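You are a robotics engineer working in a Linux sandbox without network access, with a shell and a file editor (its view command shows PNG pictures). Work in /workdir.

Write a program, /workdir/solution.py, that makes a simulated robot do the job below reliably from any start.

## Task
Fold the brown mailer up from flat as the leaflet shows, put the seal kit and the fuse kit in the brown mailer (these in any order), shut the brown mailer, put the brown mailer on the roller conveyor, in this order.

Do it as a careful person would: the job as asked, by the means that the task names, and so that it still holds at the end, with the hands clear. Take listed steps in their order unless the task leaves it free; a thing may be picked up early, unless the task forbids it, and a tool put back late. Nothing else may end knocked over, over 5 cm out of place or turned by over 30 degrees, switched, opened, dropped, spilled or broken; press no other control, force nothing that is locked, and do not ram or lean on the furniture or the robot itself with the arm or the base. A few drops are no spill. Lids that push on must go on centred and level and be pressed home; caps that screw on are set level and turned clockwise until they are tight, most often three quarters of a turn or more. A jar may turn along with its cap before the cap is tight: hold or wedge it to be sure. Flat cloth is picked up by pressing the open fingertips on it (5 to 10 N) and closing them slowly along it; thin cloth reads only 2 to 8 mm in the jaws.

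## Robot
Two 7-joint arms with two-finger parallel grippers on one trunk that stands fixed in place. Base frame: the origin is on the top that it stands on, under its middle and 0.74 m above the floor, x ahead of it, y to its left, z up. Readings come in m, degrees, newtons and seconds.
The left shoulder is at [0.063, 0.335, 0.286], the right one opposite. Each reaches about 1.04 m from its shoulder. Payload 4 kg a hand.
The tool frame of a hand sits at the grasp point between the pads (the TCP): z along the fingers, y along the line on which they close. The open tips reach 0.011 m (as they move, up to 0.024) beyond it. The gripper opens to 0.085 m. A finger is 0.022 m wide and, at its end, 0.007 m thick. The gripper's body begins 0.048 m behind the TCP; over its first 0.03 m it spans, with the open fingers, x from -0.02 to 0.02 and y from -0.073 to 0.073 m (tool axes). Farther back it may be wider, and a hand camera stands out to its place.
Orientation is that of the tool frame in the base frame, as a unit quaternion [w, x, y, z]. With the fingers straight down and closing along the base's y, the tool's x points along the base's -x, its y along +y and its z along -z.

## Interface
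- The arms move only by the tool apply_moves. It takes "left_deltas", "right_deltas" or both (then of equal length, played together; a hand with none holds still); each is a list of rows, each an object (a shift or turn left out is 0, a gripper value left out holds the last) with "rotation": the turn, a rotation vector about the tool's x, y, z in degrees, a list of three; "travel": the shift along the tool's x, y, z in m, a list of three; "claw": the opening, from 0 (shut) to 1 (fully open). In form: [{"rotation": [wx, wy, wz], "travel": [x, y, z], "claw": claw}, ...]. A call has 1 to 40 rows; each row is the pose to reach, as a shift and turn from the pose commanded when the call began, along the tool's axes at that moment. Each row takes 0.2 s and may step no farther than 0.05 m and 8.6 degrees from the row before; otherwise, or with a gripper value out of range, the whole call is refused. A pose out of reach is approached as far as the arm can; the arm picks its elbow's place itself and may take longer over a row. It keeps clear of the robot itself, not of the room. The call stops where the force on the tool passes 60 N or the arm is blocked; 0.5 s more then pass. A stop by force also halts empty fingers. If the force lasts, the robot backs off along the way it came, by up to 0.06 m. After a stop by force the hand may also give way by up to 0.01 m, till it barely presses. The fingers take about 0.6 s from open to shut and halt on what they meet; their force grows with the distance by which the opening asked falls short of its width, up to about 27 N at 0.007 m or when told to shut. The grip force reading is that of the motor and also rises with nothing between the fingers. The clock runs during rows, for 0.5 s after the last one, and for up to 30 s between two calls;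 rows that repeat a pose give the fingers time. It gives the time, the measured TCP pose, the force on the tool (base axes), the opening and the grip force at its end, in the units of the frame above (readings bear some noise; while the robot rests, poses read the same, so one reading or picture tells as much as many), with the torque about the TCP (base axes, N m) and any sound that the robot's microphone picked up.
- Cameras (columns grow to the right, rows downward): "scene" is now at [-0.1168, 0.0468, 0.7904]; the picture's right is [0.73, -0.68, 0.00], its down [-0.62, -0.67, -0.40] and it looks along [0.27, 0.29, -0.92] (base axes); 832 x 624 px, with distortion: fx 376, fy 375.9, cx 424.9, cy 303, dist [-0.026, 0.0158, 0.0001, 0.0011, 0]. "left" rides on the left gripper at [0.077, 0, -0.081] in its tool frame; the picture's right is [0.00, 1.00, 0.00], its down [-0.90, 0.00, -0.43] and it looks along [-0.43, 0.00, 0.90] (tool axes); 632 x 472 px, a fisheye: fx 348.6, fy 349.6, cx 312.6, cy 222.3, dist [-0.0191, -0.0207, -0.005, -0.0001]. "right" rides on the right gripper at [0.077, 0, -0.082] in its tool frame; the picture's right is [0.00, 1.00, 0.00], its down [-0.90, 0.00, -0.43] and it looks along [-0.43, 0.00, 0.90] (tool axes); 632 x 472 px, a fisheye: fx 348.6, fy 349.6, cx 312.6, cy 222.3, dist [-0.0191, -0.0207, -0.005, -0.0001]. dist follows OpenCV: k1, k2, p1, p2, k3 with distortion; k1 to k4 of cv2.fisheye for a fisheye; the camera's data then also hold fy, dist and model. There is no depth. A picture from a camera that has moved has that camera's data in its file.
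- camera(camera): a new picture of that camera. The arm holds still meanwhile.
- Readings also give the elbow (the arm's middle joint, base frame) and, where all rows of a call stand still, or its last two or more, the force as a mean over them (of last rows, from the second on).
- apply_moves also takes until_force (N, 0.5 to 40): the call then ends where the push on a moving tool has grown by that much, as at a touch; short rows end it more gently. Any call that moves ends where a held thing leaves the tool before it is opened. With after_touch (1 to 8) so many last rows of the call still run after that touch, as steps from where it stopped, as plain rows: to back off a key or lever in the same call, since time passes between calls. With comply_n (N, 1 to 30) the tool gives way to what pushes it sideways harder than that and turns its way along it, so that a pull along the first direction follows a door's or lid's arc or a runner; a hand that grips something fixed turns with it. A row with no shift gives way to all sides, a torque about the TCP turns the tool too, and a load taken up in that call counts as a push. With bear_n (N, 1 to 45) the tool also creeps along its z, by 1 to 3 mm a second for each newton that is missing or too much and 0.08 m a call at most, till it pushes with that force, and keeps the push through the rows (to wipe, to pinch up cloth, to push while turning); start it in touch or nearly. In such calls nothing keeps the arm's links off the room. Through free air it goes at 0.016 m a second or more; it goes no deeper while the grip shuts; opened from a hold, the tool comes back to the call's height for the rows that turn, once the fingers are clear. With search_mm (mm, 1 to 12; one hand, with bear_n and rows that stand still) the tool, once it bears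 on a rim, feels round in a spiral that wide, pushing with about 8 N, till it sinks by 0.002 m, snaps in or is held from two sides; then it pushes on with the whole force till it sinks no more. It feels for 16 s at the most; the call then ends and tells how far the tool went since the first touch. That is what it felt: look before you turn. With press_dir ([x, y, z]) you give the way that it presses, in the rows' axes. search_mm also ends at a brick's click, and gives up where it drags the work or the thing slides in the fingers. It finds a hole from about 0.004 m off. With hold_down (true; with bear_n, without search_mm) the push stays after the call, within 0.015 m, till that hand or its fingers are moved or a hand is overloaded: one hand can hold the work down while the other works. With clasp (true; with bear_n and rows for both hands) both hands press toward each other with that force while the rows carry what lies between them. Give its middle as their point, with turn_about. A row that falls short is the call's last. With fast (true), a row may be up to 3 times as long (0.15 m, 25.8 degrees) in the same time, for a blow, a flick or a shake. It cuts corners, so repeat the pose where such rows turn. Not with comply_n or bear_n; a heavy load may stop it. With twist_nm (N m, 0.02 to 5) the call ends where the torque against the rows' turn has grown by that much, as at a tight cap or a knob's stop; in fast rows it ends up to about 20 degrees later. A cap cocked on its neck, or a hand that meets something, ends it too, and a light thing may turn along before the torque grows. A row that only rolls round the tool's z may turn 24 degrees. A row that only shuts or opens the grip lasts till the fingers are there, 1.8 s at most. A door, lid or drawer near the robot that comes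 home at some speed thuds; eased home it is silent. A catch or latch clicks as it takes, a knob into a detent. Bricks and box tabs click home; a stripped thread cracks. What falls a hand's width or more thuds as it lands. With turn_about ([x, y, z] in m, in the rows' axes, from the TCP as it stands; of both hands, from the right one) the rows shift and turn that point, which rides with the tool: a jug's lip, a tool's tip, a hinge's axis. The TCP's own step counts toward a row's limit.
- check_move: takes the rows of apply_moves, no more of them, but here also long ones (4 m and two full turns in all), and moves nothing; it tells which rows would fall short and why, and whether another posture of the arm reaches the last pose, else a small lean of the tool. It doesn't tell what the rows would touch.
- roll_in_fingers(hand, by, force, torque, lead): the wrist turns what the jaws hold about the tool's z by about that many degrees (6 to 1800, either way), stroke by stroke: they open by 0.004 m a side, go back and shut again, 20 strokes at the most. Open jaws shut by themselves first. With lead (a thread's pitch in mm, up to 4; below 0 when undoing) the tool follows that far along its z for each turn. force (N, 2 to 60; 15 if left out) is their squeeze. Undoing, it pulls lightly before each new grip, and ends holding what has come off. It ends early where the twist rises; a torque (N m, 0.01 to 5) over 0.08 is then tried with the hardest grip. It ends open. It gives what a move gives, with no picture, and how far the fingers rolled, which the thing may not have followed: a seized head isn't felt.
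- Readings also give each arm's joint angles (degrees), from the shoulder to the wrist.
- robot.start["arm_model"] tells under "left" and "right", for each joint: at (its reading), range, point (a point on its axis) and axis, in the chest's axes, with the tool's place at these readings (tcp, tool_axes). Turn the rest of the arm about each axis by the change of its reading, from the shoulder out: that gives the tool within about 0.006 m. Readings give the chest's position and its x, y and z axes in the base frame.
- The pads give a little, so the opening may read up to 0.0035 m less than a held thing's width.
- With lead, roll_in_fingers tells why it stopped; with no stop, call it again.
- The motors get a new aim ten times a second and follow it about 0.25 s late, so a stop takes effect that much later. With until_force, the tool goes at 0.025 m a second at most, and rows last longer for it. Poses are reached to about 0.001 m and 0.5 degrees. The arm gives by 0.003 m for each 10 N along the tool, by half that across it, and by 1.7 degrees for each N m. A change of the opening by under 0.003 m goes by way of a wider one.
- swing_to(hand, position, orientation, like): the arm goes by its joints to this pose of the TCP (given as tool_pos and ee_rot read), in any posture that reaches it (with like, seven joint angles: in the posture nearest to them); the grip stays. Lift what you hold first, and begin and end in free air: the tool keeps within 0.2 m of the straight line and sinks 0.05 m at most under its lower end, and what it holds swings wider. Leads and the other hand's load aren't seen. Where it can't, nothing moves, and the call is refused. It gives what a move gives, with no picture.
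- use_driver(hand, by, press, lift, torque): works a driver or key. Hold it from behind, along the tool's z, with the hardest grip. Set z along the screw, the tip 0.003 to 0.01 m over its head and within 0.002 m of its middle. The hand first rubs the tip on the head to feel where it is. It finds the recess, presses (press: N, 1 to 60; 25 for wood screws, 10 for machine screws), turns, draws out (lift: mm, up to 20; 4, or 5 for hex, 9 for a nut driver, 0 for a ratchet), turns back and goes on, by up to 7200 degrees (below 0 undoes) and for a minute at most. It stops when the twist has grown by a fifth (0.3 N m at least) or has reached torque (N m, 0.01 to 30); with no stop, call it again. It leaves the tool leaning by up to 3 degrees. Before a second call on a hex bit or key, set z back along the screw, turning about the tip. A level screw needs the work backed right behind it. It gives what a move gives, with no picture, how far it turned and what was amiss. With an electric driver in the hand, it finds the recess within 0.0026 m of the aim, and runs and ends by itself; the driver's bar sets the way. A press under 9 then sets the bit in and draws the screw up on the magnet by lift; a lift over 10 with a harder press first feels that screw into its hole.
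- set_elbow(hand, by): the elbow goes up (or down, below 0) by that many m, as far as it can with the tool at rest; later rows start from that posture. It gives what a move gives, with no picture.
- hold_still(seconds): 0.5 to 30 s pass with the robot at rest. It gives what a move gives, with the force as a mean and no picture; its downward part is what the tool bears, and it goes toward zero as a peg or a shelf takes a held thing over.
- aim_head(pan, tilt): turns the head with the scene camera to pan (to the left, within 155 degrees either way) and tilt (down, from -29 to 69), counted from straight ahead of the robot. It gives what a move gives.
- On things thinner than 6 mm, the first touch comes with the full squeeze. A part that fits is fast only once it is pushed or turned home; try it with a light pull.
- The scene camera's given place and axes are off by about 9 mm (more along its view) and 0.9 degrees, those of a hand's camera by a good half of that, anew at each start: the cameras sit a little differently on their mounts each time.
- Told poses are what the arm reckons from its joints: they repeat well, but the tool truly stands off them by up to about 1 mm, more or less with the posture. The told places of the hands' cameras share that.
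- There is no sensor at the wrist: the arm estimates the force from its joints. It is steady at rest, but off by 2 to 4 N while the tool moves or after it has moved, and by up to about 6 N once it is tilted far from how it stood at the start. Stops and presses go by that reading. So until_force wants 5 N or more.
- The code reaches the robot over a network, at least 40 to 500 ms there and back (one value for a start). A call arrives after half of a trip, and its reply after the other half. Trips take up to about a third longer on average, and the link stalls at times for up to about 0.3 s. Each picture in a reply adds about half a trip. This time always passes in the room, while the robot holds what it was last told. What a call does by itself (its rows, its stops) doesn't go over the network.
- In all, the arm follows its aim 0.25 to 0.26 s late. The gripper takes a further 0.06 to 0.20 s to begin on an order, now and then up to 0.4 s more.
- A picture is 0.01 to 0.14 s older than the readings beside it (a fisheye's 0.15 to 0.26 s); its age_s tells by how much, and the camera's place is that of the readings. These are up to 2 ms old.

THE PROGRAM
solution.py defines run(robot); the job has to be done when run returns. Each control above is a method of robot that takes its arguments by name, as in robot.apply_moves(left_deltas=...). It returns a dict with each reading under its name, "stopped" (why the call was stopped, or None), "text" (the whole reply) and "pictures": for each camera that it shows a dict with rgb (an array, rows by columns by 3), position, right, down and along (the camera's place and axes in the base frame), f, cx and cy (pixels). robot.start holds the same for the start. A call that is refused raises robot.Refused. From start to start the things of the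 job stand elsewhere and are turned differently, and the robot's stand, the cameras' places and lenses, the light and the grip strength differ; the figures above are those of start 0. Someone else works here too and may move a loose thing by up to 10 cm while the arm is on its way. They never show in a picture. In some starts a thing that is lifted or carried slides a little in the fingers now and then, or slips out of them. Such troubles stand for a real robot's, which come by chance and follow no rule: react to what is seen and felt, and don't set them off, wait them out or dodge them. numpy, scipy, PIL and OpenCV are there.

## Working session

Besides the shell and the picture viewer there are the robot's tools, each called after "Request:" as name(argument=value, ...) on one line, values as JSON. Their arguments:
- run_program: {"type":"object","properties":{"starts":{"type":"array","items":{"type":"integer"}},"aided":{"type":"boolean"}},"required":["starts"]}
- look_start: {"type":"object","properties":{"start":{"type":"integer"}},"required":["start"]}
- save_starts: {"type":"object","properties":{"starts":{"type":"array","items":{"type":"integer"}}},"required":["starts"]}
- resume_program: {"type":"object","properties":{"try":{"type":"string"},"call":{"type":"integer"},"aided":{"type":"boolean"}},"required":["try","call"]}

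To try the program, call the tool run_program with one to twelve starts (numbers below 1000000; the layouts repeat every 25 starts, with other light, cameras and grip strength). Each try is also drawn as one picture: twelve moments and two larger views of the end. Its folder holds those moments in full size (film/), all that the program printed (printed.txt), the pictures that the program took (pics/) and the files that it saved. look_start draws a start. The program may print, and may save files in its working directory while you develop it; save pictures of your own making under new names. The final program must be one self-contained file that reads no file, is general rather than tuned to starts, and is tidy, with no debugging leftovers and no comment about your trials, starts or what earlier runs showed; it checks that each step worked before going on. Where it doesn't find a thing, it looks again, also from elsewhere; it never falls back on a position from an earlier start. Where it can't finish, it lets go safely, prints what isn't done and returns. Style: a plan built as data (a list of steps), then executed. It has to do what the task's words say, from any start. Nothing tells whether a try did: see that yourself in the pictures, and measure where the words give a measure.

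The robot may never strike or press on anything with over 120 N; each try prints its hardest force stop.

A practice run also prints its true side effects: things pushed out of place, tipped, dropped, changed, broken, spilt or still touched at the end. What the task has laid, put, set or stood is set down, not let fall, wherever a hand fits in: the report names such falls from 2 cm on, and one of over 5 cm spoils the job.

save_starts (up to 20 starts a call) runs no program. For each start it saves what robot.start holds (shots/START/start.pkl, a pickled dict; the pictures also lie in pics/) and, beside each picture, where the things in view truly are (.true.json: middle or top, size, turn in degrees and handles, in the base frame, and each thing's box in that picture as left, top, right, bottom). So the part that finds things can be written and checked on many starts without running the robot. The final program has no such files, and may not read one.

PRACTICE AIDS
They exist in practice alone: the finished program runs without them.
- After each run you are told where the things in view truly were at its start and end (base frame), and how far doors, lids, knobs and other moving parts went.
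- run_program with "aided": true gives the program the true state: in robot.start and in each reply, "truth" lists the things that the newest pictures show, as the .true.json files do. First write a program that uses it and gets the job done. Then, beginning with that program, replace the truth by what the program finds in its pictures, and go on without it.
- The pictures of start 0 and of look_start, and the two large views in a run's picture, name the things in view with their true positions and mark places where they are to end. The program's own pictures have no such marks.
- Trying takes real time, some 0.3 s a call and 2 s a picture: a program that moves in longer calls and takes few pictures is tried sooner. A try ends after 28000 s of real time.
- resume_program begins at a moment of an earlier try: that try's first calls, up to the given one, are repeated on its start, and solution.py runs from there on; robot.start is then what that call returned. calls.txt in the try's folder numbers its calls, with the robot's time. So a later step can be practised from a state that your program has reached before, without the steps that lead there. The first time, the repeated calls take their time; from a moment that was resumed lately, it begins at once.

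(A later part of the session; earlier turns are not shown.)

```bash
cd /workdir; cat s/c_fold.py
```

```text
# ---------------------------------------------------------------- folding

# Card keeps about 0.6 of a fold that is held for a while, so each crease is taken well beyond its place.
CREASE_SECONDS = 15
ROLL_Y = -0.015
LEDGE_CLAW = 0.55
LEDGE_OFFSET = OPENING / 2 * LEDGE_CLAW + FINGER_THICKNESS / 2


def on_panel(lengths, angles):
    """Reach, height and slope at the end of a chain of panels, on the outer face of the last one."""
    slopes = np.cumsum(angles)
    reach, height = sum(polar(slope, length) for length, slope in zip(lengths, slopes))
    down, out = polar(slopes[-1], CARD / 2)
    return reach + out, CARD / 2 + height - down, slopes[-1]


def press_down(arms, hand, point, tool, claw, force=35):
    """Sets the fingertips on a point of the mailer and leaves them pressing there."""
    above = tip_at(point + 0.009 * UP, tool, claw)
    arms.travel(hand, above.backed(0.1))
    arms.move(hand, above.backed(0.07))
    touched_early = arms.feel(hand, above, 8)
    expect(not touched_early and arms.feel(hand, above.shifted(-0.022 * UP)), "the holding hand did not land where it should")
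    arms.bear(hand, force)


def let_go(arms, hand):
    """Takes a pressing hand off the mailer."""
    pose = arms.measured(hand).shifted(0.015 * UP)
    arms.move(hand, pose, pose)
    arms.aim[hand] = arms.measured(hand)
    arms.move(hand, pose.backed(0.11))


class Flap:
    """A flat flap that one hand lifts off the table: it lies along -y of `hinge` and is `length` long.

    The first finger to touch it is the one toward `first` times x of `hinge`.
    """

    def __init__(self, arms, hand, hinge, length, first=1):
        self.arms, self.hand, self.hinge, self.length, self.first = arms, hand, hinge, length, first
        self.tool = hinge.down(-Y)

    def finger(self, which, reach, height, lean=0.0, roll=0.0, yaw=0.0):
        """The pose that has the leading edge of a fingertip (first +1, second -1, 0 between them) at this spot."""
        across, offset = self.hinge.way(1, 0, 0), which * self.first * LEDGE_OFFSET
        tool = turn(across, lean) @ turn(self.hinge.way(0, -1, 0), self.first * roll) @ turn(UP, self.first * yaw) @ self.tool
        return tip_at(self.hinge.point(offset, -reach, height), tool, LEDGE_CLAW,
                      -FINGER_HALF_WIDTH, offset * np.sign(self.tool[:, 1] @ across))

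    def get_under(self):
        """One fingertip pushes on the cut edge and raises it by friction; the other slips in below."""
        arms, hand, edge = self.arms, self.hand, self.length
        arms.travel(hand, self.finger(1, edge + 0.008, 0.08, yaw=6))
        arms.move(hand, self.finger(1, edge + 0.008, 0.006, yaw=6))
        arms.settle(hand)
        for _ in range(2):
            arms.feel(hand, self.finger(1, edge + 0.008, -0.003, yaw=6), 5)
            low = max(arms.measured(hand).tip[2], -0.001) + 0.0005
            if low < 0.0017:
                break
        expect(low < 0.0027, "the fingers came down on the flap, not beside it")
        beside = self.finger(1, edge + 0.008, low, yaw=6)
        arms.move(hand, beside, beside)
        met = arms.feel(hand, self.finger(1, edge - 0.007, low, yaw=6), 5, step=0.001)
        expect(met, "the fingers did not meet the edge of the flap")
        self.hinge = self.hinge.child(0, (arms.measured(hand).p - beside.p) @ self.hinge.way(0, 1, 0) - 0.006)
        print('edge: low %.4f' % low, self.hinge)
        edge -= 0.0038
        arms.move(hand, self.finger(1, edge, low, yaw=6), step=0.003, pause=1)
        arms.move(hand, self.finger(1, edge, low + 0.0095, roll=9, yaw=6), self.finger(1, edge, low + 0.0095, roll=9),
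                  self.finger(-1, edge, low + 0.001, roll=9, yaw=-6), step=0.002, twist=2)

    def lifting(self, reach, height, lean, progress, depth):
        """A pose with the second finger `depth` under the edge; the hand comes square as `progress` goes to 1."""
        left = 1 - min(1.0, progress)
        pose = self.finger(-1, reach - 0.003 * left, height, lean, 9 * left, -6 * left)
        return pose.backed(-depth)


def front_wall_hold(box):
    return box.point(0, 0.025, CARD), box.down(Y, 0, 11), 1.0


def front_wall_room(box, hand):
    """The leeway that both arms and the ears have if this hand raises the front wall here."""
    flap = Flap(None, hand, box.child(0, -FLOOR_Y), WALL)
    poses = [flap.finger(1, WALL + 0.008, 0, yaw=6), flap.finger(-1, WALL, 0, roll=9, yaw=-6),
             flap.finger(0, 0.03, 0.05, lean=22), flap.finger(0, -0.043, 0.02, lean=22)]
    ears = np.array([box.point(x, y, 0) for x in (-0.133, -0.1, 0.1, 0.133) for y in (-0.11, -0.08, -0.05, -0.02, 0)])
    free = min(np.hypot(ears[:, 0] - x, ears[:, 1] - y).min() - radius for x, y, radius, _, _ in POSTS)
    return min(free, leeway(OTHER[hand], tip_at(*front_wall_hold(box))), *(leeway(hand, pose) for pose in poses))


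def raise_front_wall(arms, box, hand):
    flap = Flap(arms, hand, box.child(0, -FLOOR_Y), WALL)
    flap.get_under()
    arms.move(hand, *[flap.lifting(*(polar(a, WALL) + vec(0, CARD / 2)), min(22, 0.6 * (a - 10)), (a - 10) / 30, 0.009)
                      for a in range(20, 71, 10)], step=0.004, twist=3)

    def pushing(angle):
        return flap.finger(0, *on_panel([0.047], [angle])[:2], lean=22)

    arms.move(hand, *map(pushing, np.linspace(80, 157, 12)))
    arms.wait(CREASE_SECONDS)
    arms.move(hand, *map(pushing, np.linspace(150, 70, 8)), pushing(70).shifted(0.08 * UP))


def raise_back_wall(arms, box, hand):
    """Lifts the wall by the far end of the lid, lets it sink back, and then folds it over from low behind."""
    flap = Flap(arms, hand, box.child(0, FLOOR_Y, 180), WALL + LID + TUCK - 0.0003)
    flap.get_under()

    def lifting(angle, depth):
        reach, height, slope = on_panel((WALL, LID, TUCK), (angle, min(0.42 * angle, 13), min(0.12 * angle, 3)))
        lean = min(1.2 * slope, 35)
        if slope < 90 - lean:
            return flap.lifting(reach, height + CARD / 2, lean, slope / 16, depth)
        return flap.lifting(*(vec(reach, height) - polar(slope, depth)), lean, 1, 0)

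    arms.move(hand, *[lifting(a, 0.011 + 0.0001 * a) for a in (4, 8, 12, 16, 20, 25, 30, 35, *np.linspace(40, 98, 9))], step=0.02, twist=3)
    arms.move(hand, *[lifting(a, 0.02) for a in np.linspace(90, 20, 8)])

    def pushing(angle, radius=0.046):
        reach, height, _ = on_panel([radius], [angle])
        tool = turn(flap.hinge.way(1, 0, 0), np.interp(angle, (60, 150), (43, 35))) @ flap.tool
        return tip_at(flap.hinge.point(0, -reach, height), tool, 0, -FINGER_HALF_WIDTH)

    arms.move(hand, pushing(20, 0.22), pushing(7, 0.17), pushing(28), step=0.015)
    arms.move(hand, *map(pushing, np.linspace(32, 166, 28)))
    arms.wait(CREASE_SECONDS)
    arms.move(hand, *map(pushing, np.linspace(160, 55, 10)), pushing(25, 0.06), pushing(8, 0.17), pushing(15, 0.25), pushing(40, 0.31))


def fold_ears(arms, box, hand, side):
    """Swings the two ears of one end inward, pushing low down with the shut fingers."""
    def at(x, y, z):
        return tip_at(box.point(side * x, y, z), box.down(-Y, side * 44, np.interp(y, (-0.06, 0.02), (10, 0))), 0)

    def pushing(wall, angle):
        cos, sin = polar(angle)
        off = CARD / 2 + 0.005 * abs(sin) + FINGER_HALF_WIDTH * abs(cos)
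        return at(EAR_X + 0.039 * cos + off * sin, wall * (FLOOR_Y - 0.039 * sin + off * cos), 0.009)

    arms.travel(hand, at(0.15, -0.04, 0.1))
    for wall in (-1, 1):
        arms.move(hand, at(0.152, wall * 0.06, 0.02), at(0.15, wall * 0.106, 0.015), at(0.117, wall * 0.106, 0.009))
        arms.move(hand, *[pushing(wall, a) for a in np.linspace(-20, 155, 22)], pause=15)
        arms.move(hand, *[pushing(wall, a) for a in np.linspace(155, 70, 8)], at(0.14, 0, 0.02))
    arms.move(hand, at(0.15, 0, 0.1))


def raise_side(arms, box, hand, side):
    """Stands the outer wall up against the ears and breaks the two creases at its top."""
    length = SIDE_WALL + RIM + INNER_WALL + 0.002
    flap = Flap(arms, hand, box.child(side * FLOOR_X, 0, 90 * side), length, -side)
    flap.get_under()
    arms.move(hand, *[flap.lifting(*(polar(a, length) + vec(0, CARD / 2)), min(a / 2, 15), a / 20, 0.012)
                      for a in (8, 12, 16, 20, 30, 40, 50, 60, 70)], step=0.008, twist=3)
    folds = ((80, 0, 0.047), (90, 0, 0.047), (93, 10, 0.047), (93, 25, 0.047), (93, 45, 0.047), (93, 60, 0.04),
             (93, 70, 0.03), (93, 80, 0.022), (93, 90, 0.018))
    arms.move(hand, *[flap.finger(0, *on_panel((SIDE_WALL, RIM, out), (wall, top / 2, top / 2))[:2], lean=15)
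                      for wall, top, out in folds], step=0.005, pause=2)
    pose = arms.aim[hand]
    arms.move(hand, *[pose.shifted(box.way(side * x, 0, z)) for x, z in ((0, 0.04), (0.03, 0.06), (0.09, 0.06))], step=0.01)


def roll_side(arms, box, hand, side):
    """With the jaws astride the wall, combs the inner wall down and pinches it against the outer one."""
    outside = FLOOR_X + CARD / 2

    def astride(x, z, lean, gap, back=0.0):
        tool = box.down(Y, lean * side)
        inner = np.sign(tool[:, 1] @ box.way(-side, 0, 0))
        return tip_at(box.point(side * x, ROLL_Y, z), tool, gap / OPENING, 0, inner * (gap / 2 + back))

    def folding(wall, top, out, clear=0.0):
        reach, height, slope = on_panel((SIDE_WALL, RIM, out), (wall, top / 2, top / 2))
        return astride(FLOOR_X + reach + clear, height + clear, 15, 0.06, np.interp(slope, (150, 180), (FINGER_THICKNESS, 0)))

    arms.sounds = ""
    arms.travel(hand, folding(45, 50, 0.04, 0.04))
    arms.move(hand, folding(45, 50, 0.04), folding(60, 60, 0.04), folding(75, 70, 0.035), folding(88, 80, 0.03), step=0.008)
    comb = ((0.06, 0.064, 15, 0.105), (0.062, 0.06, 14, 0.094), (0.062, 0.054, 9, 0.09), (0.06, 0.044, 4, outside),
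            (0.059, 0.034, 0, outside), (0.058, 0.014, 0, outside))
    arms.move(hand, *[astride(x, z, lean, outer - x) for x, z, lean, outer in comb], step=0.003)
    for z, gap in ((0.015, 0.024), (0.016, 0.016), (0.017, 0.008), (0.018, 0)):
        held = max(min(gap + 0.004, arms.width(hand)), DOUBLE_WALL)
        arms.move(hand, astride(outside - held, z, 0, held).opened(gap / OPENING), step=0.003, pause=2)
    expect(0.007 < arms.width(hand) < 0.013, "the inner wall did not come down against the outer one")


def latch_side(arms, box, hand, side):
    """Strokes the pinched inner wall down, and presses on its rim, till the tabs click into the floor."""
    tool = box.down(Y)

    def astride(z, gap):
        return tip_at(box.point(side * (FLOOR_X + CARD / 2 - DOUBLE_WALL / 2), ROLL_Y, z), tool, DOUBLE_WALL / OPENING).opened(gap / OPENING)

    def on_rim(z):
        return tip_at(box.point(side * 0.079, ROLL_Y, z), tool, 0)

    for _ in range(3):
        arms.move(hand, astride(0.009, 0), step=0.002, pause=2)
        arms.move(hand, astride(0.009, 0.005), astride(0.007, 0.005), astride(0.007, 0.008), step=0.001, pause=3)
        DEBUG('stroke', hand)
        arms.move(hand, astride(0.012, 0.03), pause=2)
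        arms.move(hand, astride(0.085, 0.03))
        arms.move(hand, on_rim(0.085), pause=2)
        arms.move(hand, on_rim(0.066), on_rim(0.053), step=0.003, pause=2)
        DEBUG('rim', hand)
        arms.move(hand, on_rim(0.085))
        if arms.sounds.count("click") >= 2:
            return
        arms.move(hand, astride(0.085, 0.05), pause=1)
        arms.move(hand, astride(0.018, 0.05), astride(0.018, 0), pause=4)
    raise Trouble("the tabs did not click home")


def slide(arms, box, stops):
    """Takes the front wall between the fingers of the hand that is best placed and slides the mailer through the stops."""
    def pinching(grip, frame, z=0.03, claw=0.0):
        _, along, camera, lean = grip
        tool = frame.down(camera * X, lean, -1)
        return tip_at(frame.point(along, -FLOOR_Y - 0.0005, 0.03), tool, claw).backed((z - 0.03) / -tool[2, 2])

    frames = [a.toward(b, t) for a, b in zip([box] + stops, stops) for t in np.linspace(0, 1, 12)]
    grip = max(itertools.product(HANDS, (-0.05, -0.025, 0.025, 0.05), (1, -1), (0, -12, 12)),
               key=lambda g: path_leeway(g[0], [pinching(g, f, claw=0.4) for f in frames]) - abs(g[3]) / 4000)
    hand = grip[0]
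    arms.rest(OTHER[hand])
    arms.travel(hand, pinching(grip, box, 0.09, 0.4))
    arms.move(hand, pinching(grip, box, claw=0.4))
    arms.move(hand, pinching(grip, box), pause=3)
    expect(0.001 < arms.width(hand) < 0.005, "the front wall is not between the fingers")
    arms.move(hand, *[pinching(grip, f) for f in frames], step=0.012, twist=4)
    arms.move(hand, pinching(grip, stops[-1], claw=0.4), pause=2)
    arms.move(hand, pinching(grip, stops[-1], 0.11, 0.4))
    return hand


class Lid(NamedTuple):
    """The lid's axes when it is `angle` forward of upright: across it, off its inner face, and along it."""
    box: Frame
    angle: float

    def way(self, across, off, along):
        return self.box.axes @ turn(X, self.angle) @ vec(across, -off, along)

    def point(self, across, off, along):
        return self.box.point(0, FLOOR_Y + 0.001, CARD / 2 + WALL) + self.way(across, off, along)


def from_side(lid, side, out, off, along, gap, back=0.0):
    """The pose astride an end of the lid, with a spot of the fingertip before it, `back` behind its pad, at this place.

    `out` counts from the wing's crease, `off` from the lid's middle plane and `along` from the lid's own crease.
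    """
    cos, sin = polar(35)
    tool = axes(-lid.way(side * cos, 0, sin), lid.way(side * sin, 0, -cos))
    front = np.sign(tool[:, 1] @ lid.way(0, 1, 0))
    return tip_at(lid.point(side * (WING_X + out), off, along), tool, gap / OPENING, -FINGER_HALF_WIDTH, front * (gap / 2 + back))


def crease_wing(arms, lid, hand, side):
    """One finger swings the wing round, allowing for the lid's give; then the jaws press it back toward the lid."""
    def pose(out, off, gap, back=0.0, give=0.0):
        return from_side(lid._replace(angle=lid.angle + give), side, out, off, 0.042, gap, back)

    def swinging(angle):
        out, off = polar(angle, np.interp(angle, (0, 100), (0.038, 0.032))) + polar(angle - 90, CARD / 2)
        return pose(out, off, np.interp(angle, (0, 90), (0.005, 0.06)), np.interp(angle, (60, 120), (FINGER_THICKNESS, 0)),
                    np.interp(angle, (0, 30, 60, 90, 130), (10, 20, 22, 14, 5)))

    arms.travel(hand, pose(0.11, -0.026, 0.005))
    arms.move(hand, pose(0.038, -0.026, 0.005), step=0.015)
    for a in (30, 60, 90):
        arms.move(hand, *map(swinging, np.linspace(a - 30, a, 6)), step=0.005)
        DEBUG('wing %d' % a, hand)
    arms.move(hand, *map(swinging, np.linspace(90, 135, 8)), pose(-0.033, 0.02, 0.03), step=0.005)
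    arms.move(hand, pose(-0.033, 0.0105, 0.012), step=0.003, pause=20)
    DEBUG('wing shut', hand)
    arms.move(hand, pose(-0.033, 0.06, 0.08), step=0.006, pause=2)
    arms.move(hand, pose(0.06, 0.06, 0.08), step=0.015)


def crease_tuck(arms, lid, hand, side):
    """While the other hand pinches the lid by one end, the shut fingers swing the tuck flap round."""
    holder, tool = OTHER[hand], lid.box.down(Y, 0, 20)

    def astride(out, gap):
        return from_side(lid, side, out, gap / 2, 0.062, gap)

    def swinging(angle, radius=0.04):
        out, off = polar(angle, radius) + polar(angle - 90, CARD / 2)
        return tip_at(lid.point(side * 0.025, off, LID + out), tool, 0, np.interp(angle, (70, 110), (-FINGER_HALF_WIDTH, FINGER_HALF_WIDTH)))

    arms.travel(holder, astride(0.08, 0.05))
    arms.move(holder, astride(-0.019, 0.05), step=0.015)
    arms.move(holder, astride(-0.019, CARD).opened(0), pause=4)
    expect(0.001 < arms.width(holder) < 0.005, "the lid is not between the fingers")
    DEBUG('lid held', holder)
    arms.travel(hand, swinging(-15, 0.09))
    arms.move(hand, swinging(-25), step=0.015)
    for a in (45, 90, 132):
        arms.move(hand, *map(swinging, np.linspace(a - 42, a, 7)), step=0.005)
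        DEBUG('tuck %d' % a, hand, holder)
    arms.move(hand, swinging(132), pause=12)
    arms.move(hand, *map(swinging, np.linspace(125, 50, 8)), swinging(30, 0.09))
    arms.move(holder, astride(-0.019, 0.04), pause=2)
    arms.move(holder, astride(0.08, 0.04), step=0.015)


def shut_lid(arms, lid, hand, side):
    """One finger pushes the lid over while the other keeps the tuck flap inside the front wall."""
    box, across = lid.box, -side * 0.012

    def jaws(lean):
        tool = box.down(-side * X, 0, lean)
        return tool, np.sign(tool[:, 1] @ box.way(0, 1, 0))

    def pushing(angle, along, gap=OPENING):
        tool, rear = jaws(np.clip(-angle, 0, 25))
        return tip_at(Lid(box, angle).point(across, -CARD / 2, along), tool, gap / OPENING, 0, rear * gap / 2)

    def tucking(angle, tuck, radius, lean):
        now, (tool, rear) = Lid(box, angle), jaws(lean)
        out, off = polar(tuck, radius) + polar(tuck - 90, CARD / 2)
        gap = (off + CARD / 2) / (rear * tool[:, 1] @ now.way(0, -1, 0))
        return tip_at(now.point(across, off, LID + out), tool, gap / OPENING, 0, -rear * gap / 2)

    behind = pushing(lid.angle - 14, 0.088)
    arms.travel(hand, behind.backed(0.09))
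    arms.move(hand, behind)
    arms.move(hand, *[pushing(a, 0.088) for a in np.linspace(lid.angle - 14, 56, 22)], step=0.008)
    DEBUG('lid 56', hand)
    arms.move(hand, pushing(56, 0.088, 0.05), pause=1)
    for fold in ((56, 55, 0.034, 0), (57, 75, 0.034, 0), (58, 95, 0.033, -3), (58, 114, 0.031, -5), (63, 112, 0.029, -5), (69, 106, 0.026, -5)):
        arms.move(hand, tucking(*fold), step=0.003, pause=2)
        DEBUG('tuck %s' % (fold,), hand)
    for angle, along, gap in ((70, 0.05, 0.075), (78, 0.07, 0.06), (86, 0.075, 0.052), (92, 0.075, 0.052)):
        arms.move(hand, pushing(angle, along, gap), step=0.004, pause=1)
        DEBUG('lid %d' % angle, hand)
    arms.wait(10)
    arms.move(hand, arms.aim[hand].shifted(0.06 * UP), step=0.01)
    DEBUG('lid free', hand)
    above = tip_at(box.point(across, -0.038, 0.11), jaws(0)[0], 0)
    arms.move(hand, above, pause=2)
    arms.feel(hand, above.shifted(-0.056 * UP), 10)
    DEBUG('lid pressed', hand, OTHER[hand])
    arms.wait(5)
    arms.move(hand, above, step=0.01)
```

```bash
cd /workdir; cat s/d_pack.py s/dev.py s/exp.py; cat w/mk
```

```text
# ---------------------------------------------------------------- moving things

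class Grip(NamedTuple):
    """A way to take a kit across its width, with the camera toward its x: the lean and the shift along the kit."""
    hand: str
    lean: float
    shift: float

    def pose(self, kit, base, gap):
        """The hand's pose for a kit whose underside is at the height `base`."""
        height = base + 0.007 + FINGER_HALF_WIDTH * 0.6 * abs(np.sin(np.radians(self.lean)))
        return tip_at(kit.point(self.shift, 0, height), kit.down(X, self.lean), gap / OPENING)


def kit_path(grip, kit, target, width, base, height):
    """The poses that lift a kit to `height`, carry it straight over and lower it to just above `base`."""
    over = [grip.pose(kit.toward(target, t), height, width) for t in np.linspace(0, 1, 7)]
    return [grip.pose(kit, 0, width), *over, grip.pose(target, base + 0.012, width)]


def choose_grip(kit, width, targets, leans, shifts, base, height):
    """The grip, the kit's heading and the target that leave most room all the way."""
    def merit(choice):
        grip = choice[0]
        room = path_leeway(grip.hand, kit_path(*choice, width + 0.02, base, height))
        return min(0.025, room) - abs(grip.lean) / 5000 - abs(grip.shift) / 4 - abs(wrap(choice[1].yaw - choice[2].yaw)) / 1e5

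    grips = [Grip(*choice) for choice in itertools.product(HANDS, leans, shifts)]
    best = max(itertools.product(grips, (kit, kit.child(0, 0, 180)), targets), key=merit)
    print('grip', best[0], round(merit(best), 3))
    return best


def move_kit(arms, grip, kit, target, width, base, height):
    hand = grip.hand
    start, *path = (pose.opened(0) for pose in kit_path(grip, kit, target, width, base, height))
    ready = start.opened((width + 0.02) / OPENING)
    arms.move(hand, ready.shifted(0.04 * UP))
    arms.move(hand, ready, step=0.01)
    arms.move(hand, start, pause=2)
    expect(abs(arms.width(hand) - width) < 0.006, "the kit is not between the fingers")
    expect(not arms.play({hand: arms.rows(hand, path, step=0.018)}), "the kit slipped from the fingers")
    arms.feel(hand, path[-1].shifted(-0.018 * UP), 5)
    print('put: above', round(arms.measured(hand).p[2] - path[-1].p[2] + 0.012, 4), arms.force(hand))
    loose = arms.aim[hand].shifted(0.001 * UP).opened((width + 0.005) / OPENING)
    arms.move(hand, loose, pause=3)
    arms.move(hand, loose.shifted(0.1 * UP), step=0.015)


def drag(arms, hand, spot, shift):
    """Presses on the flat blank and draws it along; it follows by a bit under half of the stroke."""
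    tools = [Frame(0, 0, yaw).down(X, lean) for yaw in range(0, 360, 45) for lean in (0, -20)]
    tool = max(tools, key=lambda t: min(0.03, path_leeway(hand, [tip_at(spot + k * shift, t, 0) for k in np.linspace(0, 1, 4)])) - t[2, 2] / 20)
    start = tip_at(spot, tool, 0)
    arms.travel(hand, start.shifted(0.02 * UP))
    expect(arms.feel(hand, start.shifted(-0.005 * UP)), "the fingers did not meet the blank")
    pose = arms.aim[hand]
    arms.play({hand: arms.rows(hand, [pose, pose.shifted(shift)], step=0.008)}, bear_n=8, press_dir=(tool.T @ -UP).tolist())
    arms.move(hand, arms.aim[hand].shifted(0.05 * UP))


def clasping(box, base, toward, hand, squeeze):
    """The pose of a hand against its end of the shut mailer; the hand that is farther from the conveyor leans far out."""
    side = -SIGN[hand]
    tool = turn(box.way(-1, 0, 0), 28) @ box.down(-side * X, side * (42 if side == toward else 6))
    return tip_at(box.point(side * (FLOOR_X + CARD / 2 - squeeze), 0, base + 0.034), tool, 0.55, FINGER_HALF_WIDTH)


def carry_to_conveyor(arms, box, goal, toward):
    """Clasps the mailer by its ends, lifts it round the arm's foot and sets it down on the rollers."""
    def both(*waypoints, step=0.015):
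        count = [int(np.hypot(np.hypot(a[0].x - b[0].x, a[0].y - b[0].y), a[1] - b[1]) / step + abs(a[2] - b[2]) / 0.002) + 1
                 for a, b in zip(waypoints, waypoints[1:])]
        states = [(a[0].toward(b[0], t), a[1] + t * (b[1] - a[1]), a[2] + t * (b[2] - a[2]))
                  for a, b, n in zip(waypoints, waypoints[1:], count) for t in np.arange(1, n + 1) / n]
        return {hand: [clasping(frame, base, toward, hand, squeeze) for frame, base, squeeze in states] for hand in HANDS}

    for hand in HANDS:
        arms.travel(hand, clasping(box, 0.08, toward, hand, -0.02))
        arms.move(hand, clasping(box, 0, toward, hand, -0.02))
    tight = 0.006
    arms.play(both((box, 0, -0.02), (box, 0, tight), (box, 0, tight)))
    DEBUG('clasp', *HANDS)
    via = [Frame(0.29, 0.12 * toward, box.yaw), Frame(0.3, 0.4 * toward, goal.yaw)]
    arms.play(both((box, 0, tight), (box, 0.03, tight), step=0.005))
    DEBUG('lifted', *HANDS)
    arms.play(both((box, 0.03, tight), (box, 0.18, tight), (via[0], 0.2, tight), (via[1], 0.2, tight), (goal._replace(x=max(goal.x, 0.2)), 0.16, tight),
                   (goal, 0.1, tight), (goal, 0.075, tight)))
    DEBUG('over', *HANDS)
    touched = arms.play(both((goal, 0.075, tight), (goal, 0.03, tight), step=0.002), until_force=6)
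    DEBUG('down', *HANDS)
    expect(touched, "the mailer did not meet the conveyor")
    base = np.mean([arms.aim[hand].p[2] - clasping(goal, 0, toward, hand, 0).p[2] for hand in HANDS])
    arms.play({hand: arms.rows(hand, [arms.aim[hand].shifted(goal.way(-SIGN[hand] * 0.025, 0, 0))], step=0.002) for hand in HANDS})
    arms.play({hand: arms.rows(hand, [clasping(goal, base + 0.1, toward, hand, -0.03)]) for hand in HANDS})


np.set_printoptions(suppress=True,precision=4,linewidth=200)
SHORT={'brown mailer ':'','left ':'L','right ':'R',' wall':'','front':'F','back':'B',' ear':'e','outer':'o','inner':'i','lid wing':'w','tuck flap':'tuck',' top':'t'}
DEV={'known':{}}
def truth(cams):
    arms=DEV['arms']; d={}
    for c in cams:
        r=arms.robot.camera(camera=c); t=r.get('truth',[])
        DEV.setdefault('shots',[]).append((c,round(arms.reading['time']),{k:v for k,v in r['pictures'][c].items() if k!='rgb'},t)); __import__('pickle').dump(DEV['shots'],open('shots.pkl','wb'))
        if isinstance(t,dict): t=t.get('things',t)
        for x in t: d[x['name']]=x
    return d
def DEBUG(tag,*hands,cams=None):
    arms=DEV['arms']
    if DEV.get('mock'): return
    t=f"{tag} t={arms.reading['time']:.0f}"
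    for h in hands:
        t+=f" |{h[0]} e={((arms.measured(h).p-arms.aim[h].p)*1000).round().astype(int)} F={arms.force(h).round().astype(int)} w={arms.width(h)}"
    d=truth(cams or hands[:1] or ('scene',)); m=d.get('brown mailer',{}); t+=f" | {m.get('centre')} {m.get('yaw')}"
    if m.get('tilt'): t+=f" tilt {m['tilt']}"
    for n,x in sorted(d.items()):
        if 'mailer' in n and 'now' in x:
            for a,c in SHORT.items(): n=n.replace(a,c)
            if abs(DEV['known'].get(n,0)-x['now'])>0.7: t+=f" {n}={x['now']:.0f}"; DEV['known'][n]=x['now']
    print(t.replace(', 0.002]',']').replace('wallt','t')); return d
def true_frame(cams,name='brown mailer'):
    for c in cams:
        m=truth((c,)).get(name)
        if m: return Frame(*m['centre'][:2],m['yaw'])
def begin(robot):
    arms=DEV['arms']=Arms(robot); note=arms.note
    def noisy(reply):
        for k,v in reply.items():
            if 'reach' in k or 'clear' in k or k=='heard': print('  !',round(reply.get('time',0)),k[:30],str(v)[:110],reply.get('stopped') or '')
        return note(reply)
    arms.note=noisy
    return arms
S1=Frame(0.19,0,-46); S2=Frame(0.19,0,-134); S3=Frame(0.2,0,-90); MID=Frame(0.205,0,-90)
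def S4(m): return Frame(0.2,-0.04*m,-90+30*m)
KITS={'fuse kit':0.046,'seal kit':0.052}
PARK={1:[(0.165,-0.262),(0.175,-0.34)],-1:[(0.175,0.345),(0.30,0.345)]}
def hold_far(arms,box,hand,side): press_down(arms,hand,box.point(-0.04*side,0,CARD),box.down(-side*X,-10*side),0)
def free(arms,worker): arms.rest(worker); let_go(arms,OTHER[worker]); arms.rest(OTHER[worker])
def s_front(arms,box,hand):
    press_down(arms,OTHER[hand],*front_wall_hold(box),30); raise_front_wall(arms,box,hand); DEBUG('front',hand); free(arms,hand)
def s_back(arms,box,hand='left'):
    press_down(arms,OTHER[hand],box.point(0,-0.018,CARD),box.down(-Y,0,-15),1,30); raise_back_wall(arms,box,hand); DEBUG('back',hand); free(arms,hand)
def s_slide(arms,box,stops): hand=slide(arms,box,stops); arms.rest(hand); DEBUG('slid')
def s_side(arms,box,side,ears,roll):
    hand='right' if side>0 else 'left'
    press_down(arms,OTHER[hand],box.point((-0.04 if roll else -0.02)*side,0.01,CARD),box.down(-side*X-0.75*Y,(-6 if roll else 0)*side,4),0)
    if ears: fold_ears(arms,box,hand,side); DEBUG('ears',hand)
    if roll:
        raise_side(arms,box,hand,side); DEBUG('up',hand); roll_side(arms,box,hand,side); DEBUG('roll',hand); latch_side(arms,box,hand,side)
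    free(arms,hand)
def lid_now(box): DEBUG('w'); return Lid(box,DEV['known'].get('lid',-41)+DEV['known'].get('B',88)-90)
def s_tuck(arms,box,side=-1):
    hand='left' if side>0 else 'right'
    crease_tuck(arms,lid_now(box),hand,side); DEBUG('tuck free',hand); arms.rest(hand); arms.rest(OTHER[hand])
def s_wing(arms,box,side):
    lid=lid_now(box); hand='right' if side>0 else 'left'
    press_down(arms,OTHER[hand],box.point(-0.035*side,-0.016,CARD),box.down(-side*X+0.2*Y,-7*side,-2),0); crease_wing(arms,lid,hand,side); DEBUG('wing free',hand); free(arms,hand)
def s_kit(arms,find,width,targets,base,into):
    for _ in range(3):
        height=0.085 if into else 0.03
        grip,kit,target=choose_grip(find(),width,targets,*(((0,),(0,)) if into else ((0,-15,15,-30,30,-42),(0,-0.02,0.02))),base,height); arms.rest(OTHER[grip.hand],75)
        arms.travel(grip.hand,grip.pose(kit,0.1,width+0.02))
        try: return move_kit(arms,grip,kit,target,width,base,height)
        except Trouble as e:
            print('RETRY',e); arms.move(grip.hand,arms.aim[grip.hand].shifted(0.1*UP)); arms.rest(grip.hand)
def s_shut(arms,box,m):
    lid=lid_now(box); holder='right' if m>0 else 'left'; hand=OTHER[holder]; tool=box.down(m*X,29*m,24)
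    press_down(arms,holder,box.point(m*0.0845,-0.01,0.0625)+tool@vec(FINGER_HALF_WIDTH,0,0),tool,0,20); shut_lid(arms,lid,hand,m); DEBUG('shut',hand); free(arms,hand); DEBUG('end')
def s_park(arms,m,find):
    order=sorted(KITS,key=lambda n:find(n).y*m)
    for n,spot in zip(order,PARK[m][::-1]): s_kit(arms,lambda:find(n),KITS[n],[Frame(*spot,y) for y in (0,180)],0,False)
    for h in HANDS: arms.rest(h)
def s_drag(arms,goal):
    for _ in range(8):
        box=true_frame(('scene',)); need=vec(goal[0]-box.x,goal[1]-box.y,0); print('drag',box)
        if front_wall_room(box,'left')>0.015: break
        shift=need/0.45; shift*=min(1,0.16/np.linalg.norm(shift))
        hand='right' if box.y>0 else 'left'; drag(arms,hand,box.point(0,0,CARD)-0.27*shift,shift); arms.rest(hand)
    return box
def look(n='brown mailer'): return true_frame(('scene','left','right'),n)
def probe(arms):
    box=look(); hand='left'; print(box)
    press_down(arms,'right',*front_wall_hold(box),30)
    mv=arms.move
    def slow(h,*poses,**k):
        for p in poses:
            mv(h,p,**k)
            if arms.aim[h].tip[2]<0.045 and (box.axes.T@(arms.aim[h].tip-box.point(0,0,0)))[1]>-0.13:
                d=truth(('left',)); f=d.get('brown mailer front wall',{}); print('tip',(box.axes.T@(arms.measured(h).tip-box.point(0,0,0))*1000).round(1),'e',(box.axes.T@(arms.measured(h).p-arms.aim[h].p)*1000).round(1),'F',(box.axes.T@arms.force(h)).round(),'H',(box.axes.T@arms.force('right')).round(),(arms.measured('right').tip*1000).round(1),f.get('now'),f.get('centre'),arms.width(h))
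    flap = Flap(arms, hand, box.child(0, -FLOOR_Y), WALL)
    arms.move=slow; flap.get_under()
    arms.move(hand, *[flap.lifting(*(polar(a, WALL) + vec(0, CARD / 2)), min(22, 0.6 * (a - 10)), (a - 10) / 30, 0.009) for a in range(20, 41, 10)], step=0.004, twist=3)
def run(robot):
    arms=begin(robot); m=1
    if 50<arms.reading['time']<200: return probe(arms)
    if arms.reading['time']>900: return close(arms,m,(0.135,0.575))
    conv=truth(('scene',))['roller conveyor']['top']
    s_park(arms,m,look)
    box=s_drag(arms,(0.215,0.14))
    s_front(arms,box,'left')
    s_slide(arms,look(),[Frame(0.21,0.03,20),S1]); s_back(arms,look()); DEBUG('S')
    s_side(arms,look(),1,1,0); DEBUG('S')
    s_slide(arms,look(),[MID,S2]); s_side(arms,look(),-1,1,1); DEBUG('S')
    s_slide(arms,look(),[MID,S1]); s_side(arms,look(),1,0,1); DEBUG('S')
    s_slide(arms,look(),[S3]); late(arms,m,conv)
def late(arms,m,conv):
    s_tuck(arms,look()); s_wing(arms,look(),1); s_wing(arms,look(),-1); DEBUG('S')
    finish(arms,m,conv)
def finish(arms,m,conv):
    box=look(); s_kit(arms,lambda:look('fuse kit'),0.046,[box.child(0,0.002,-90)],0.003,True)
    s_kit(arms,lambda:look('seal kit'),0.052,[box.child(0,0,0),box.child(0,0,180)],0.02,True)
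    for h in HANDS: arms.rest(h)
    d=DEBUG('kits'); print([(n,d[n]['centre'],d[n]['yaw']) for n in KITS if n in d])
    close(arms,m,conv)
def close(arms,m,conv):
    s_shut(arms,look(),m)
    carry_to_conveyor(arms,look(),Frame(min(conv[0]+0.14,0.18),conv[1],-90),m)
    for h in HANDS: arms.rest(h)
    DEBUG('done',cams=('scene','left'))
cd /workdir; cat s/a_*.py s/b_*.py s/c_*.py s/d_*.py s/dev.py s/exp.py 2>/dev/null > solution.py; python3 -m py_compile solution.py
```

```bash
cd /workdir; cat w/mock.py; echo ------; cat w/m1.py; echo -----; cat w/m3.py; echo ------; cat w/v.py
```

```text
import sys,numpy as np,importlib.util
from scipy.spatial.transform import Rotation as Rot
sp=importlib.util.spec_from_file_location('S','/workdir/solution.py'); S=importlib.util.module_from_spec(sp); sp.loader.exec_module(S)
S.expect=lambda c,m:None; S.DEV['mock']=True
def board(b):  # leaflet of layout B, nearest case
    x,y,z,r=b.T; t=np.clip((x-0.345)*0.5+z*0.866,0,0.305); d=np.hypot(x-0.345-0.5*t,z-0.866*t)
    return np.min(np.hypot(d,np.maximum(0,np.maximum(y-0.08,-0.42-y)))-r)
class Mock:
    Refused=RuntimeError
    def __init__(s):
        s.P={h:S.Pose(S.vec(.36,.46*S.SIGN[h],.34),S.axes(-S.UP,S.X),0) for h in S.HANDS}; s.t=0; s.start=s.reply(); s.log={}; s.q={}; s.where={}
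    def reply(s,stop=None):
        r=dict(stopped=stop,time=s.t,text='',heard='click click')
        for h,p in s.P.items():
            x,y,z,w=Rot.from_matrix(p.axes).as_quat(); r.update({h+'_tool_pos':p.p,h+'_ee_rot':[w,x,y,z],h+'_width':max(.0097,p.claw*.085),h+'_force':[0,0,0]})
        return r
    def low(s,k,v):
        if v<s.log.get(k,9):
            s.log[k]=v; import traceback
            h='left' if k[0]=='l' else 'right'; s.where[k]=([f'{f.name}:{f.lineno}' for f in traceback.extract_stack() if 'solution' in f.filename and f.name not in('play','move')][-2:],s.P[h].tip.round(3))
    def check(s,hs):
        B={}
        for h,p in s.P.items():
            f=S.posture(h,p)
            if f is None: s.low(h[0]+'.reach',-1); return
            B[h]=S.arm_balls(h,p,f[1],f[2])
            if h in hs:
                m=S.JOINT_LIMITS-abs(f[0]); 
                for j in (3,5,6): s.low(f'{h[0]}.J{j+1}',m[j]/1000)
                if h in s.q and abs(s.q[h]-f[0]).max()>100: s.low(h[0]+'.JUMP',-1)
                s.q[h]=f[0]; L=S.JOINT_LIMITS.copy(); S.JOINT_LIMITS+=999; s.low(h[0]+'.post',S.leeway(h,p)); S.JOINT_LIMITS[:]=L; s.low(h[0]+'.leaf',board(B[h]))
        a,b=B.values(); s.low('arms',(np.linalg.norm(a[:,None,:3]-b[None,:,:3],axis=2)-a[:,None,3]-b[None,:,3]).min())
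    def apply_moves(s,left_deltas=None,right_deltas=None,until_force=None,**kw):
        D={h:d for h,d in (('left',left_deltas),('right',right_deltas)) if d}; P0=dict(s.P)
        for k in range(len(next(iter(D.values())))):
            for h,d in D.items():
                p=P0[h]; s.P[h]=S.Pose(p.p+p.axes@d[k]['travel'],p.axes@Rot.from_rotvec(np.radians(d[k]['rotation'])).as_matrix(),d[k]['claw'])
            s.t+=.2; s.check(D)
            if until_force and s.P[h].tip[2]<0.002: return s.reply('touch')
        return s.reply()
    def swing_to(s,hand,position,orientation,like=None):
        w,x,y,z=orientation; s.P[hand]=S.Pose(np.array(position),Rot.from_quat([x,y,z,w]).as_matrix(),s.P[hand].claw); s.q.pop(hand,0); s.t+=4; return s.reply()
    def hold_still(s,seconds): s.t+=seconds; return s.reply()
    def show(s,tag):
        print(f'{tag:12s} t={s.t:4.0f}',' '.join(f'{k}={v*1000:.0f}' for k,v in sorted(s.log.items()) if v<(0.012 if '.J' in k else 0.035)))
        for k,v in sorted(s.log.items()):
            if v<0.004: print('      ',k,*s.where[k])
        s.log={}
------
from mock import *
F=S.Frame; m=Mock(); a=S.begin(m); a.note=S.Arms.note.__get__(a); board=None
import mock; mock.board=lambda b:1
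for K in ({'seal kit':F(.292,-.174,-92),'fuse kit':F(.153,-.103,-75)},{'seal kit':F(.171,-.124,174),'fuse kit':F(.259,-.268,-109)}): S.s_park(a,1,K.get); m.show('park')
B=F(0.217,0.152,112); S.s_front(a,B,'left'); m.show('front')
S.s_slide(a,B,[F(0.21,0.03,20),S.S1]); m.show(f'slide')
S.s_back(a,S.S1); m.show('back'); M=S.MID
for A,B in ((S.S1,[M,S.S2]),(S.S2,[M,S.S1]),(S.S1,[S.S3])): S.s_slide(a,A,B); m.show(f'sl{B[-1].yaw}')
S.s_side(a,S.S1,1,1,0); m.show('ears+'); S.s_side(a,S.S1,1,0,1); m.show('roll+'); S.s_side(a,S.S2,-1,1,1); m.show('side-')
S.s_tuck(a,S.S3); m.show('tuck'); S.s_wing(a,S.S3,1); m.show('wing+'); S.s_wing(a,S.S3,-1); m.show('wing-')
for k in (1,):
  B=S.S3
  for (n,w),spot in zip(S.KITS.items(),S.PARK[k]): S.s_kit(a,lambda:F(*spot,0),w,[B,B.child(0,0,180)] if w>0.05 else [B.child(0,0,-90)],0.003,True); m.show('box kit')
  for h in S.HANDS: a.rest(h)
  S.s_shut(a,B,k); m.show('shut')
  for g in ((0.125,0.575),(0.18,0.625)) if k>0 else ((0.18,-0.56),):
    S.carry_to_conveyor(a,B,F(*g,-90),k); m.show('carry')
    for h in S.HANDS: a.rest(h)
    m.log={}
-----
from mock import *
import itertools,sys
F=S.Frame; X,Y=S.X,S.Y
def record(fn,box):
    m=Mock(); a=S.begin(m); a.note=S.Arms.note.__get__(a); rec=[]
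    def check(hs):
        for h in hs:
            p=m.P[h]
            if p.tip[2]<0.2: rec.append((h,S.Pose(box.axes.T@(p.p-box.point(0,0,0)),box.axes.T@p.axes,p.claw)))
    m.check=check; fn(a,box); out=[]
    for h,p in rec:
        if all(h!=g or np.linalg.norm(p.p-q.p)>0.02 or abs(p.axes-q.axes).max()>0.15 for g,q in out): out.append((h,p))
    return out
def margins(rec,box,leaf=True):
    r={}
    for h,p in rec:
        q=S.Pose(box.point(*p.p),box.axes@p.axes,p.claw); f=S.posture(h,q)
        if f is None: return {'reach':-1}
        r[h[0]]=min(r.get(h[0],9),S.leeway(h,q))
        if leaf: r['leaf']=min(r.get('leaf',9),board(S.arm_balls(h,q,f[1],f[2])))
    return r
def search(name,rec,xs,ys,yaws,leaf=True,n=5):
    res=sorted(((min(m.values()),b,m) for b in itertools.product(xs,ys,yaws) for m in [margins(rec,F(*b),leaf)]),key=lambda t:-t[0])
    for v,b,m in res[:n]: print(name,len(rec),b,{k:round(x*1000) for k,x in m.items()})
if __name__=='__main__':
    xs=(0.15,0.165,0.18,0.195); ys=(-0.01,0.01,0.03,0.05,0.07); yaws=(-75,-68,-61,-54,-47)
    search('ears',record(lambda a,b:S.s_side(a,b,1,1,0),S.S1),xs,ys,yaws)
    search('roll',record(lambda a,b:S.s_side(a,b,1,0,1),S.S1),xs,ys,yaws)
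------
import sys,json,pickle,glob,time,types,numpy as np,cv2
sys.path.insert(0,'/workdir/w')
from PIL import Image
V=types.ModuleType('V'); exec(''.join(open(f).read() for f in ['/workdir/s/a_core.py','/workdir/s/b_model.py','/workdir/s/b_vision.py']),V.__dict__)
np.set_printoptions(suppress=True,precision=2,linewidth=200)
def load(png):
    c=json.load(open(png[:-4]+'.json')); c['rgb']=np.array(Image.open(png).convert('RGB')); return c
def things(p):
    T=json.load(open(p)) if isinstance(p,str) else p; T=T['things'] if isinstance(T,dict) else T
    return {t['name']:t for t in T}
def grey(p):
    a=p['rgb'].reshape(-1,3); return np.median(a[a.min(1)>60],0)
def tf(t): return V.Frame(*t['centre'][:2],t['yaw'])
def err(a,b,sym=360): return np.array([1000*(a.x-b.x),1000*(a.y-b.y),(a.yaw-b.yaw+sym/2)%sym-sym/2])
def draw(view,sheets,frame,colour,sc=2,pad=30):
    n,f,px,nm=view.outline(sheets,frame); ok=set(view.matches(sheets,frame,colour,3)[0])
    im=cv2.resize(view.picture['rgb'],None,fx=sc,fy=sc,interpolation=cv2.INTER_CUBIC)
    for p,o in zip(px,n):
        cv2.circle(im,tuple(np.int32(((p+.5)*sc-.5)*4)),3,(0,255,0) if o in ok else (255,0,0),-1,cv2.LINE_AA,2)
    if not len(n): return im
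    lo=np.maximum(0,px.min(0)-pad).astype(int)*sc; hi=(px.max(0)+pad).astype(int)*sc
    return im[lo[1]:hi[1],lo[0]:hi[0]]
def sheet(ims,cols,w,h):
    W=np.zeros((h*((len(ims)+cols-1)//cols),w*cols,3),np.uint8)
    for j,im in enumerate(ims):
        k=min(1,w/im.shape[1],h/im.shape[0]); im=cv2.resize(im,None,fx=k,fy=k,interpolation=cv2.INTER_AREA)[:h,:w]
        W[j//cols*h:j//cols*h+im.shape[0],j%cols*w:j%cols*w+im.shape[1]]=im
    Image.fromarray(W).save('/workdir/w/a.png')
Z=np.zeros(6)
F=V.Frame
NAME={'front wall':'front','back wall':'back','lid':'lid','tuck flap':'tuck'}
for sd,w in ((1,'right'),(-1,'left')):
    NAME.update({w+' front ear':('front ear',sd),w+' back ear':('back ear',sd),w+' outer wall':('outer',sd),w+' wall top':('rim',sd),w+' inner wall':('inner',sd),w+' lid wing':('wing',sd)})
def true_pose(T):
    b=tf(T['brown mailer']); d=np.zeros(2); w=0
    for k in ('front ear','back ear','outer wall','wall top','inner wall','lid wing'):
        a,c=T.get('brown mailer right '+k),T.get('brown mailer left '+k)
        if a and c:
            if k in('front ear','back ear','outer wall','lid wing'): v=np.subtract(a['pivot'],c['pivot'])[:2]; d+=v*np.linalg.norm(v)
            if abs(a['now']-c['now'])<0.3 and (k[0]=='o' or (k[0] in 'wi' and abs(a['centre'][2]-c['centre'][2])<0.001)): v=np.subtract(a['centre'],c['centre'])[:2]; d+=v*np.linalg.norm(v)
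    y=np.degrees(np.arctan2(d[1],d[0])) if d.any() else b.yaw
    return b._replace(yaw=b.yaw+np.clip(V.wrap(y-b.yaw),-.5,.5))
def dataset(run):
    S=pickle.load(open(f'/workdir/runs/{run}/shots.pkl','rb')); fs=[f for f in sorted(glob.glob(f'/workdir/runs/{run}/pics/*.png'))]
    if len(fs)>len(S): fs=[f for f in fs if '/000_' not in f][-len(S):]
    folds={n:0.0 for n in NAME.values()}; out=[]; pose=None
    for f,(c,t,cam,tr) in zip(fs,S):
        assert c in f,(f,c); T=things(tr)
        for k,n in NAME.items():
            if 'brown mailer '+k in T: folds[n]=T['brown mailer '+k]['now']
        if 'brown mailer' in T: pose=true_pose(T)
        out.append(dict(f=f,cam=c,t=t,pose=pose,folds=dict(folds),T=T))
    return out
def greys(s): return {n:grey(p) for n,p in pickle.load(open(f'/workdir/shots/{s}/start.pkl','rb'))['pictures'].items()}

class Bot:
    def __init__(s,n): s.start=pickle.load(open(f'/workdir/shots/{n}/start.pkl','rb')); s.pics=dict(s.start['pictures'])
    def camera(s,camera): return {'pictures':{camera:s.pics[camera]}}
def eyes_for(n):
    e=V.Eyes(Bot(n),None); e.views_from=lambda *a:[]; return e
def best_truth(T):
    b=tf(T['brown mailer']); loc={'tuck flap':(0,0.2432),'lid':(0,0.1648),'right inner wall':(0.182,0),'left inner wall':(-0.182,0),'front wall':(0,-0.0833),'back wall':(0,0.0833),'right outer wall':(0.1177,0),'left outer wall':(-0.1177,0),'right wall top':(0.1507,0),'left wall top':(-0.1507,0)}
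    A=[(v,T['brown mailer '+k]['centre'][:2]) for k,v in loc.items() if 'brown mailer '+k in T]
    return F(*V.least_squares(lambda x:np.concatenate([F(*x).point(*v,0)[:2]-c for v,c in A]+[x[:2]-np.array(b[:2])]),b).x) if A else b
def cheat_calibrate(e,T):
    v=e.view('scene'); tb=best_truth(T); sh=V.mailer_sheets({})
    def model(x): v.mount=x; return [(v,sh,tb)]
    e.mounts['scene']=V.fit(model,V.BROWN,Z,V.vec(*[.009]*3,*[.016]*3),(24,12,5,3,3))
```

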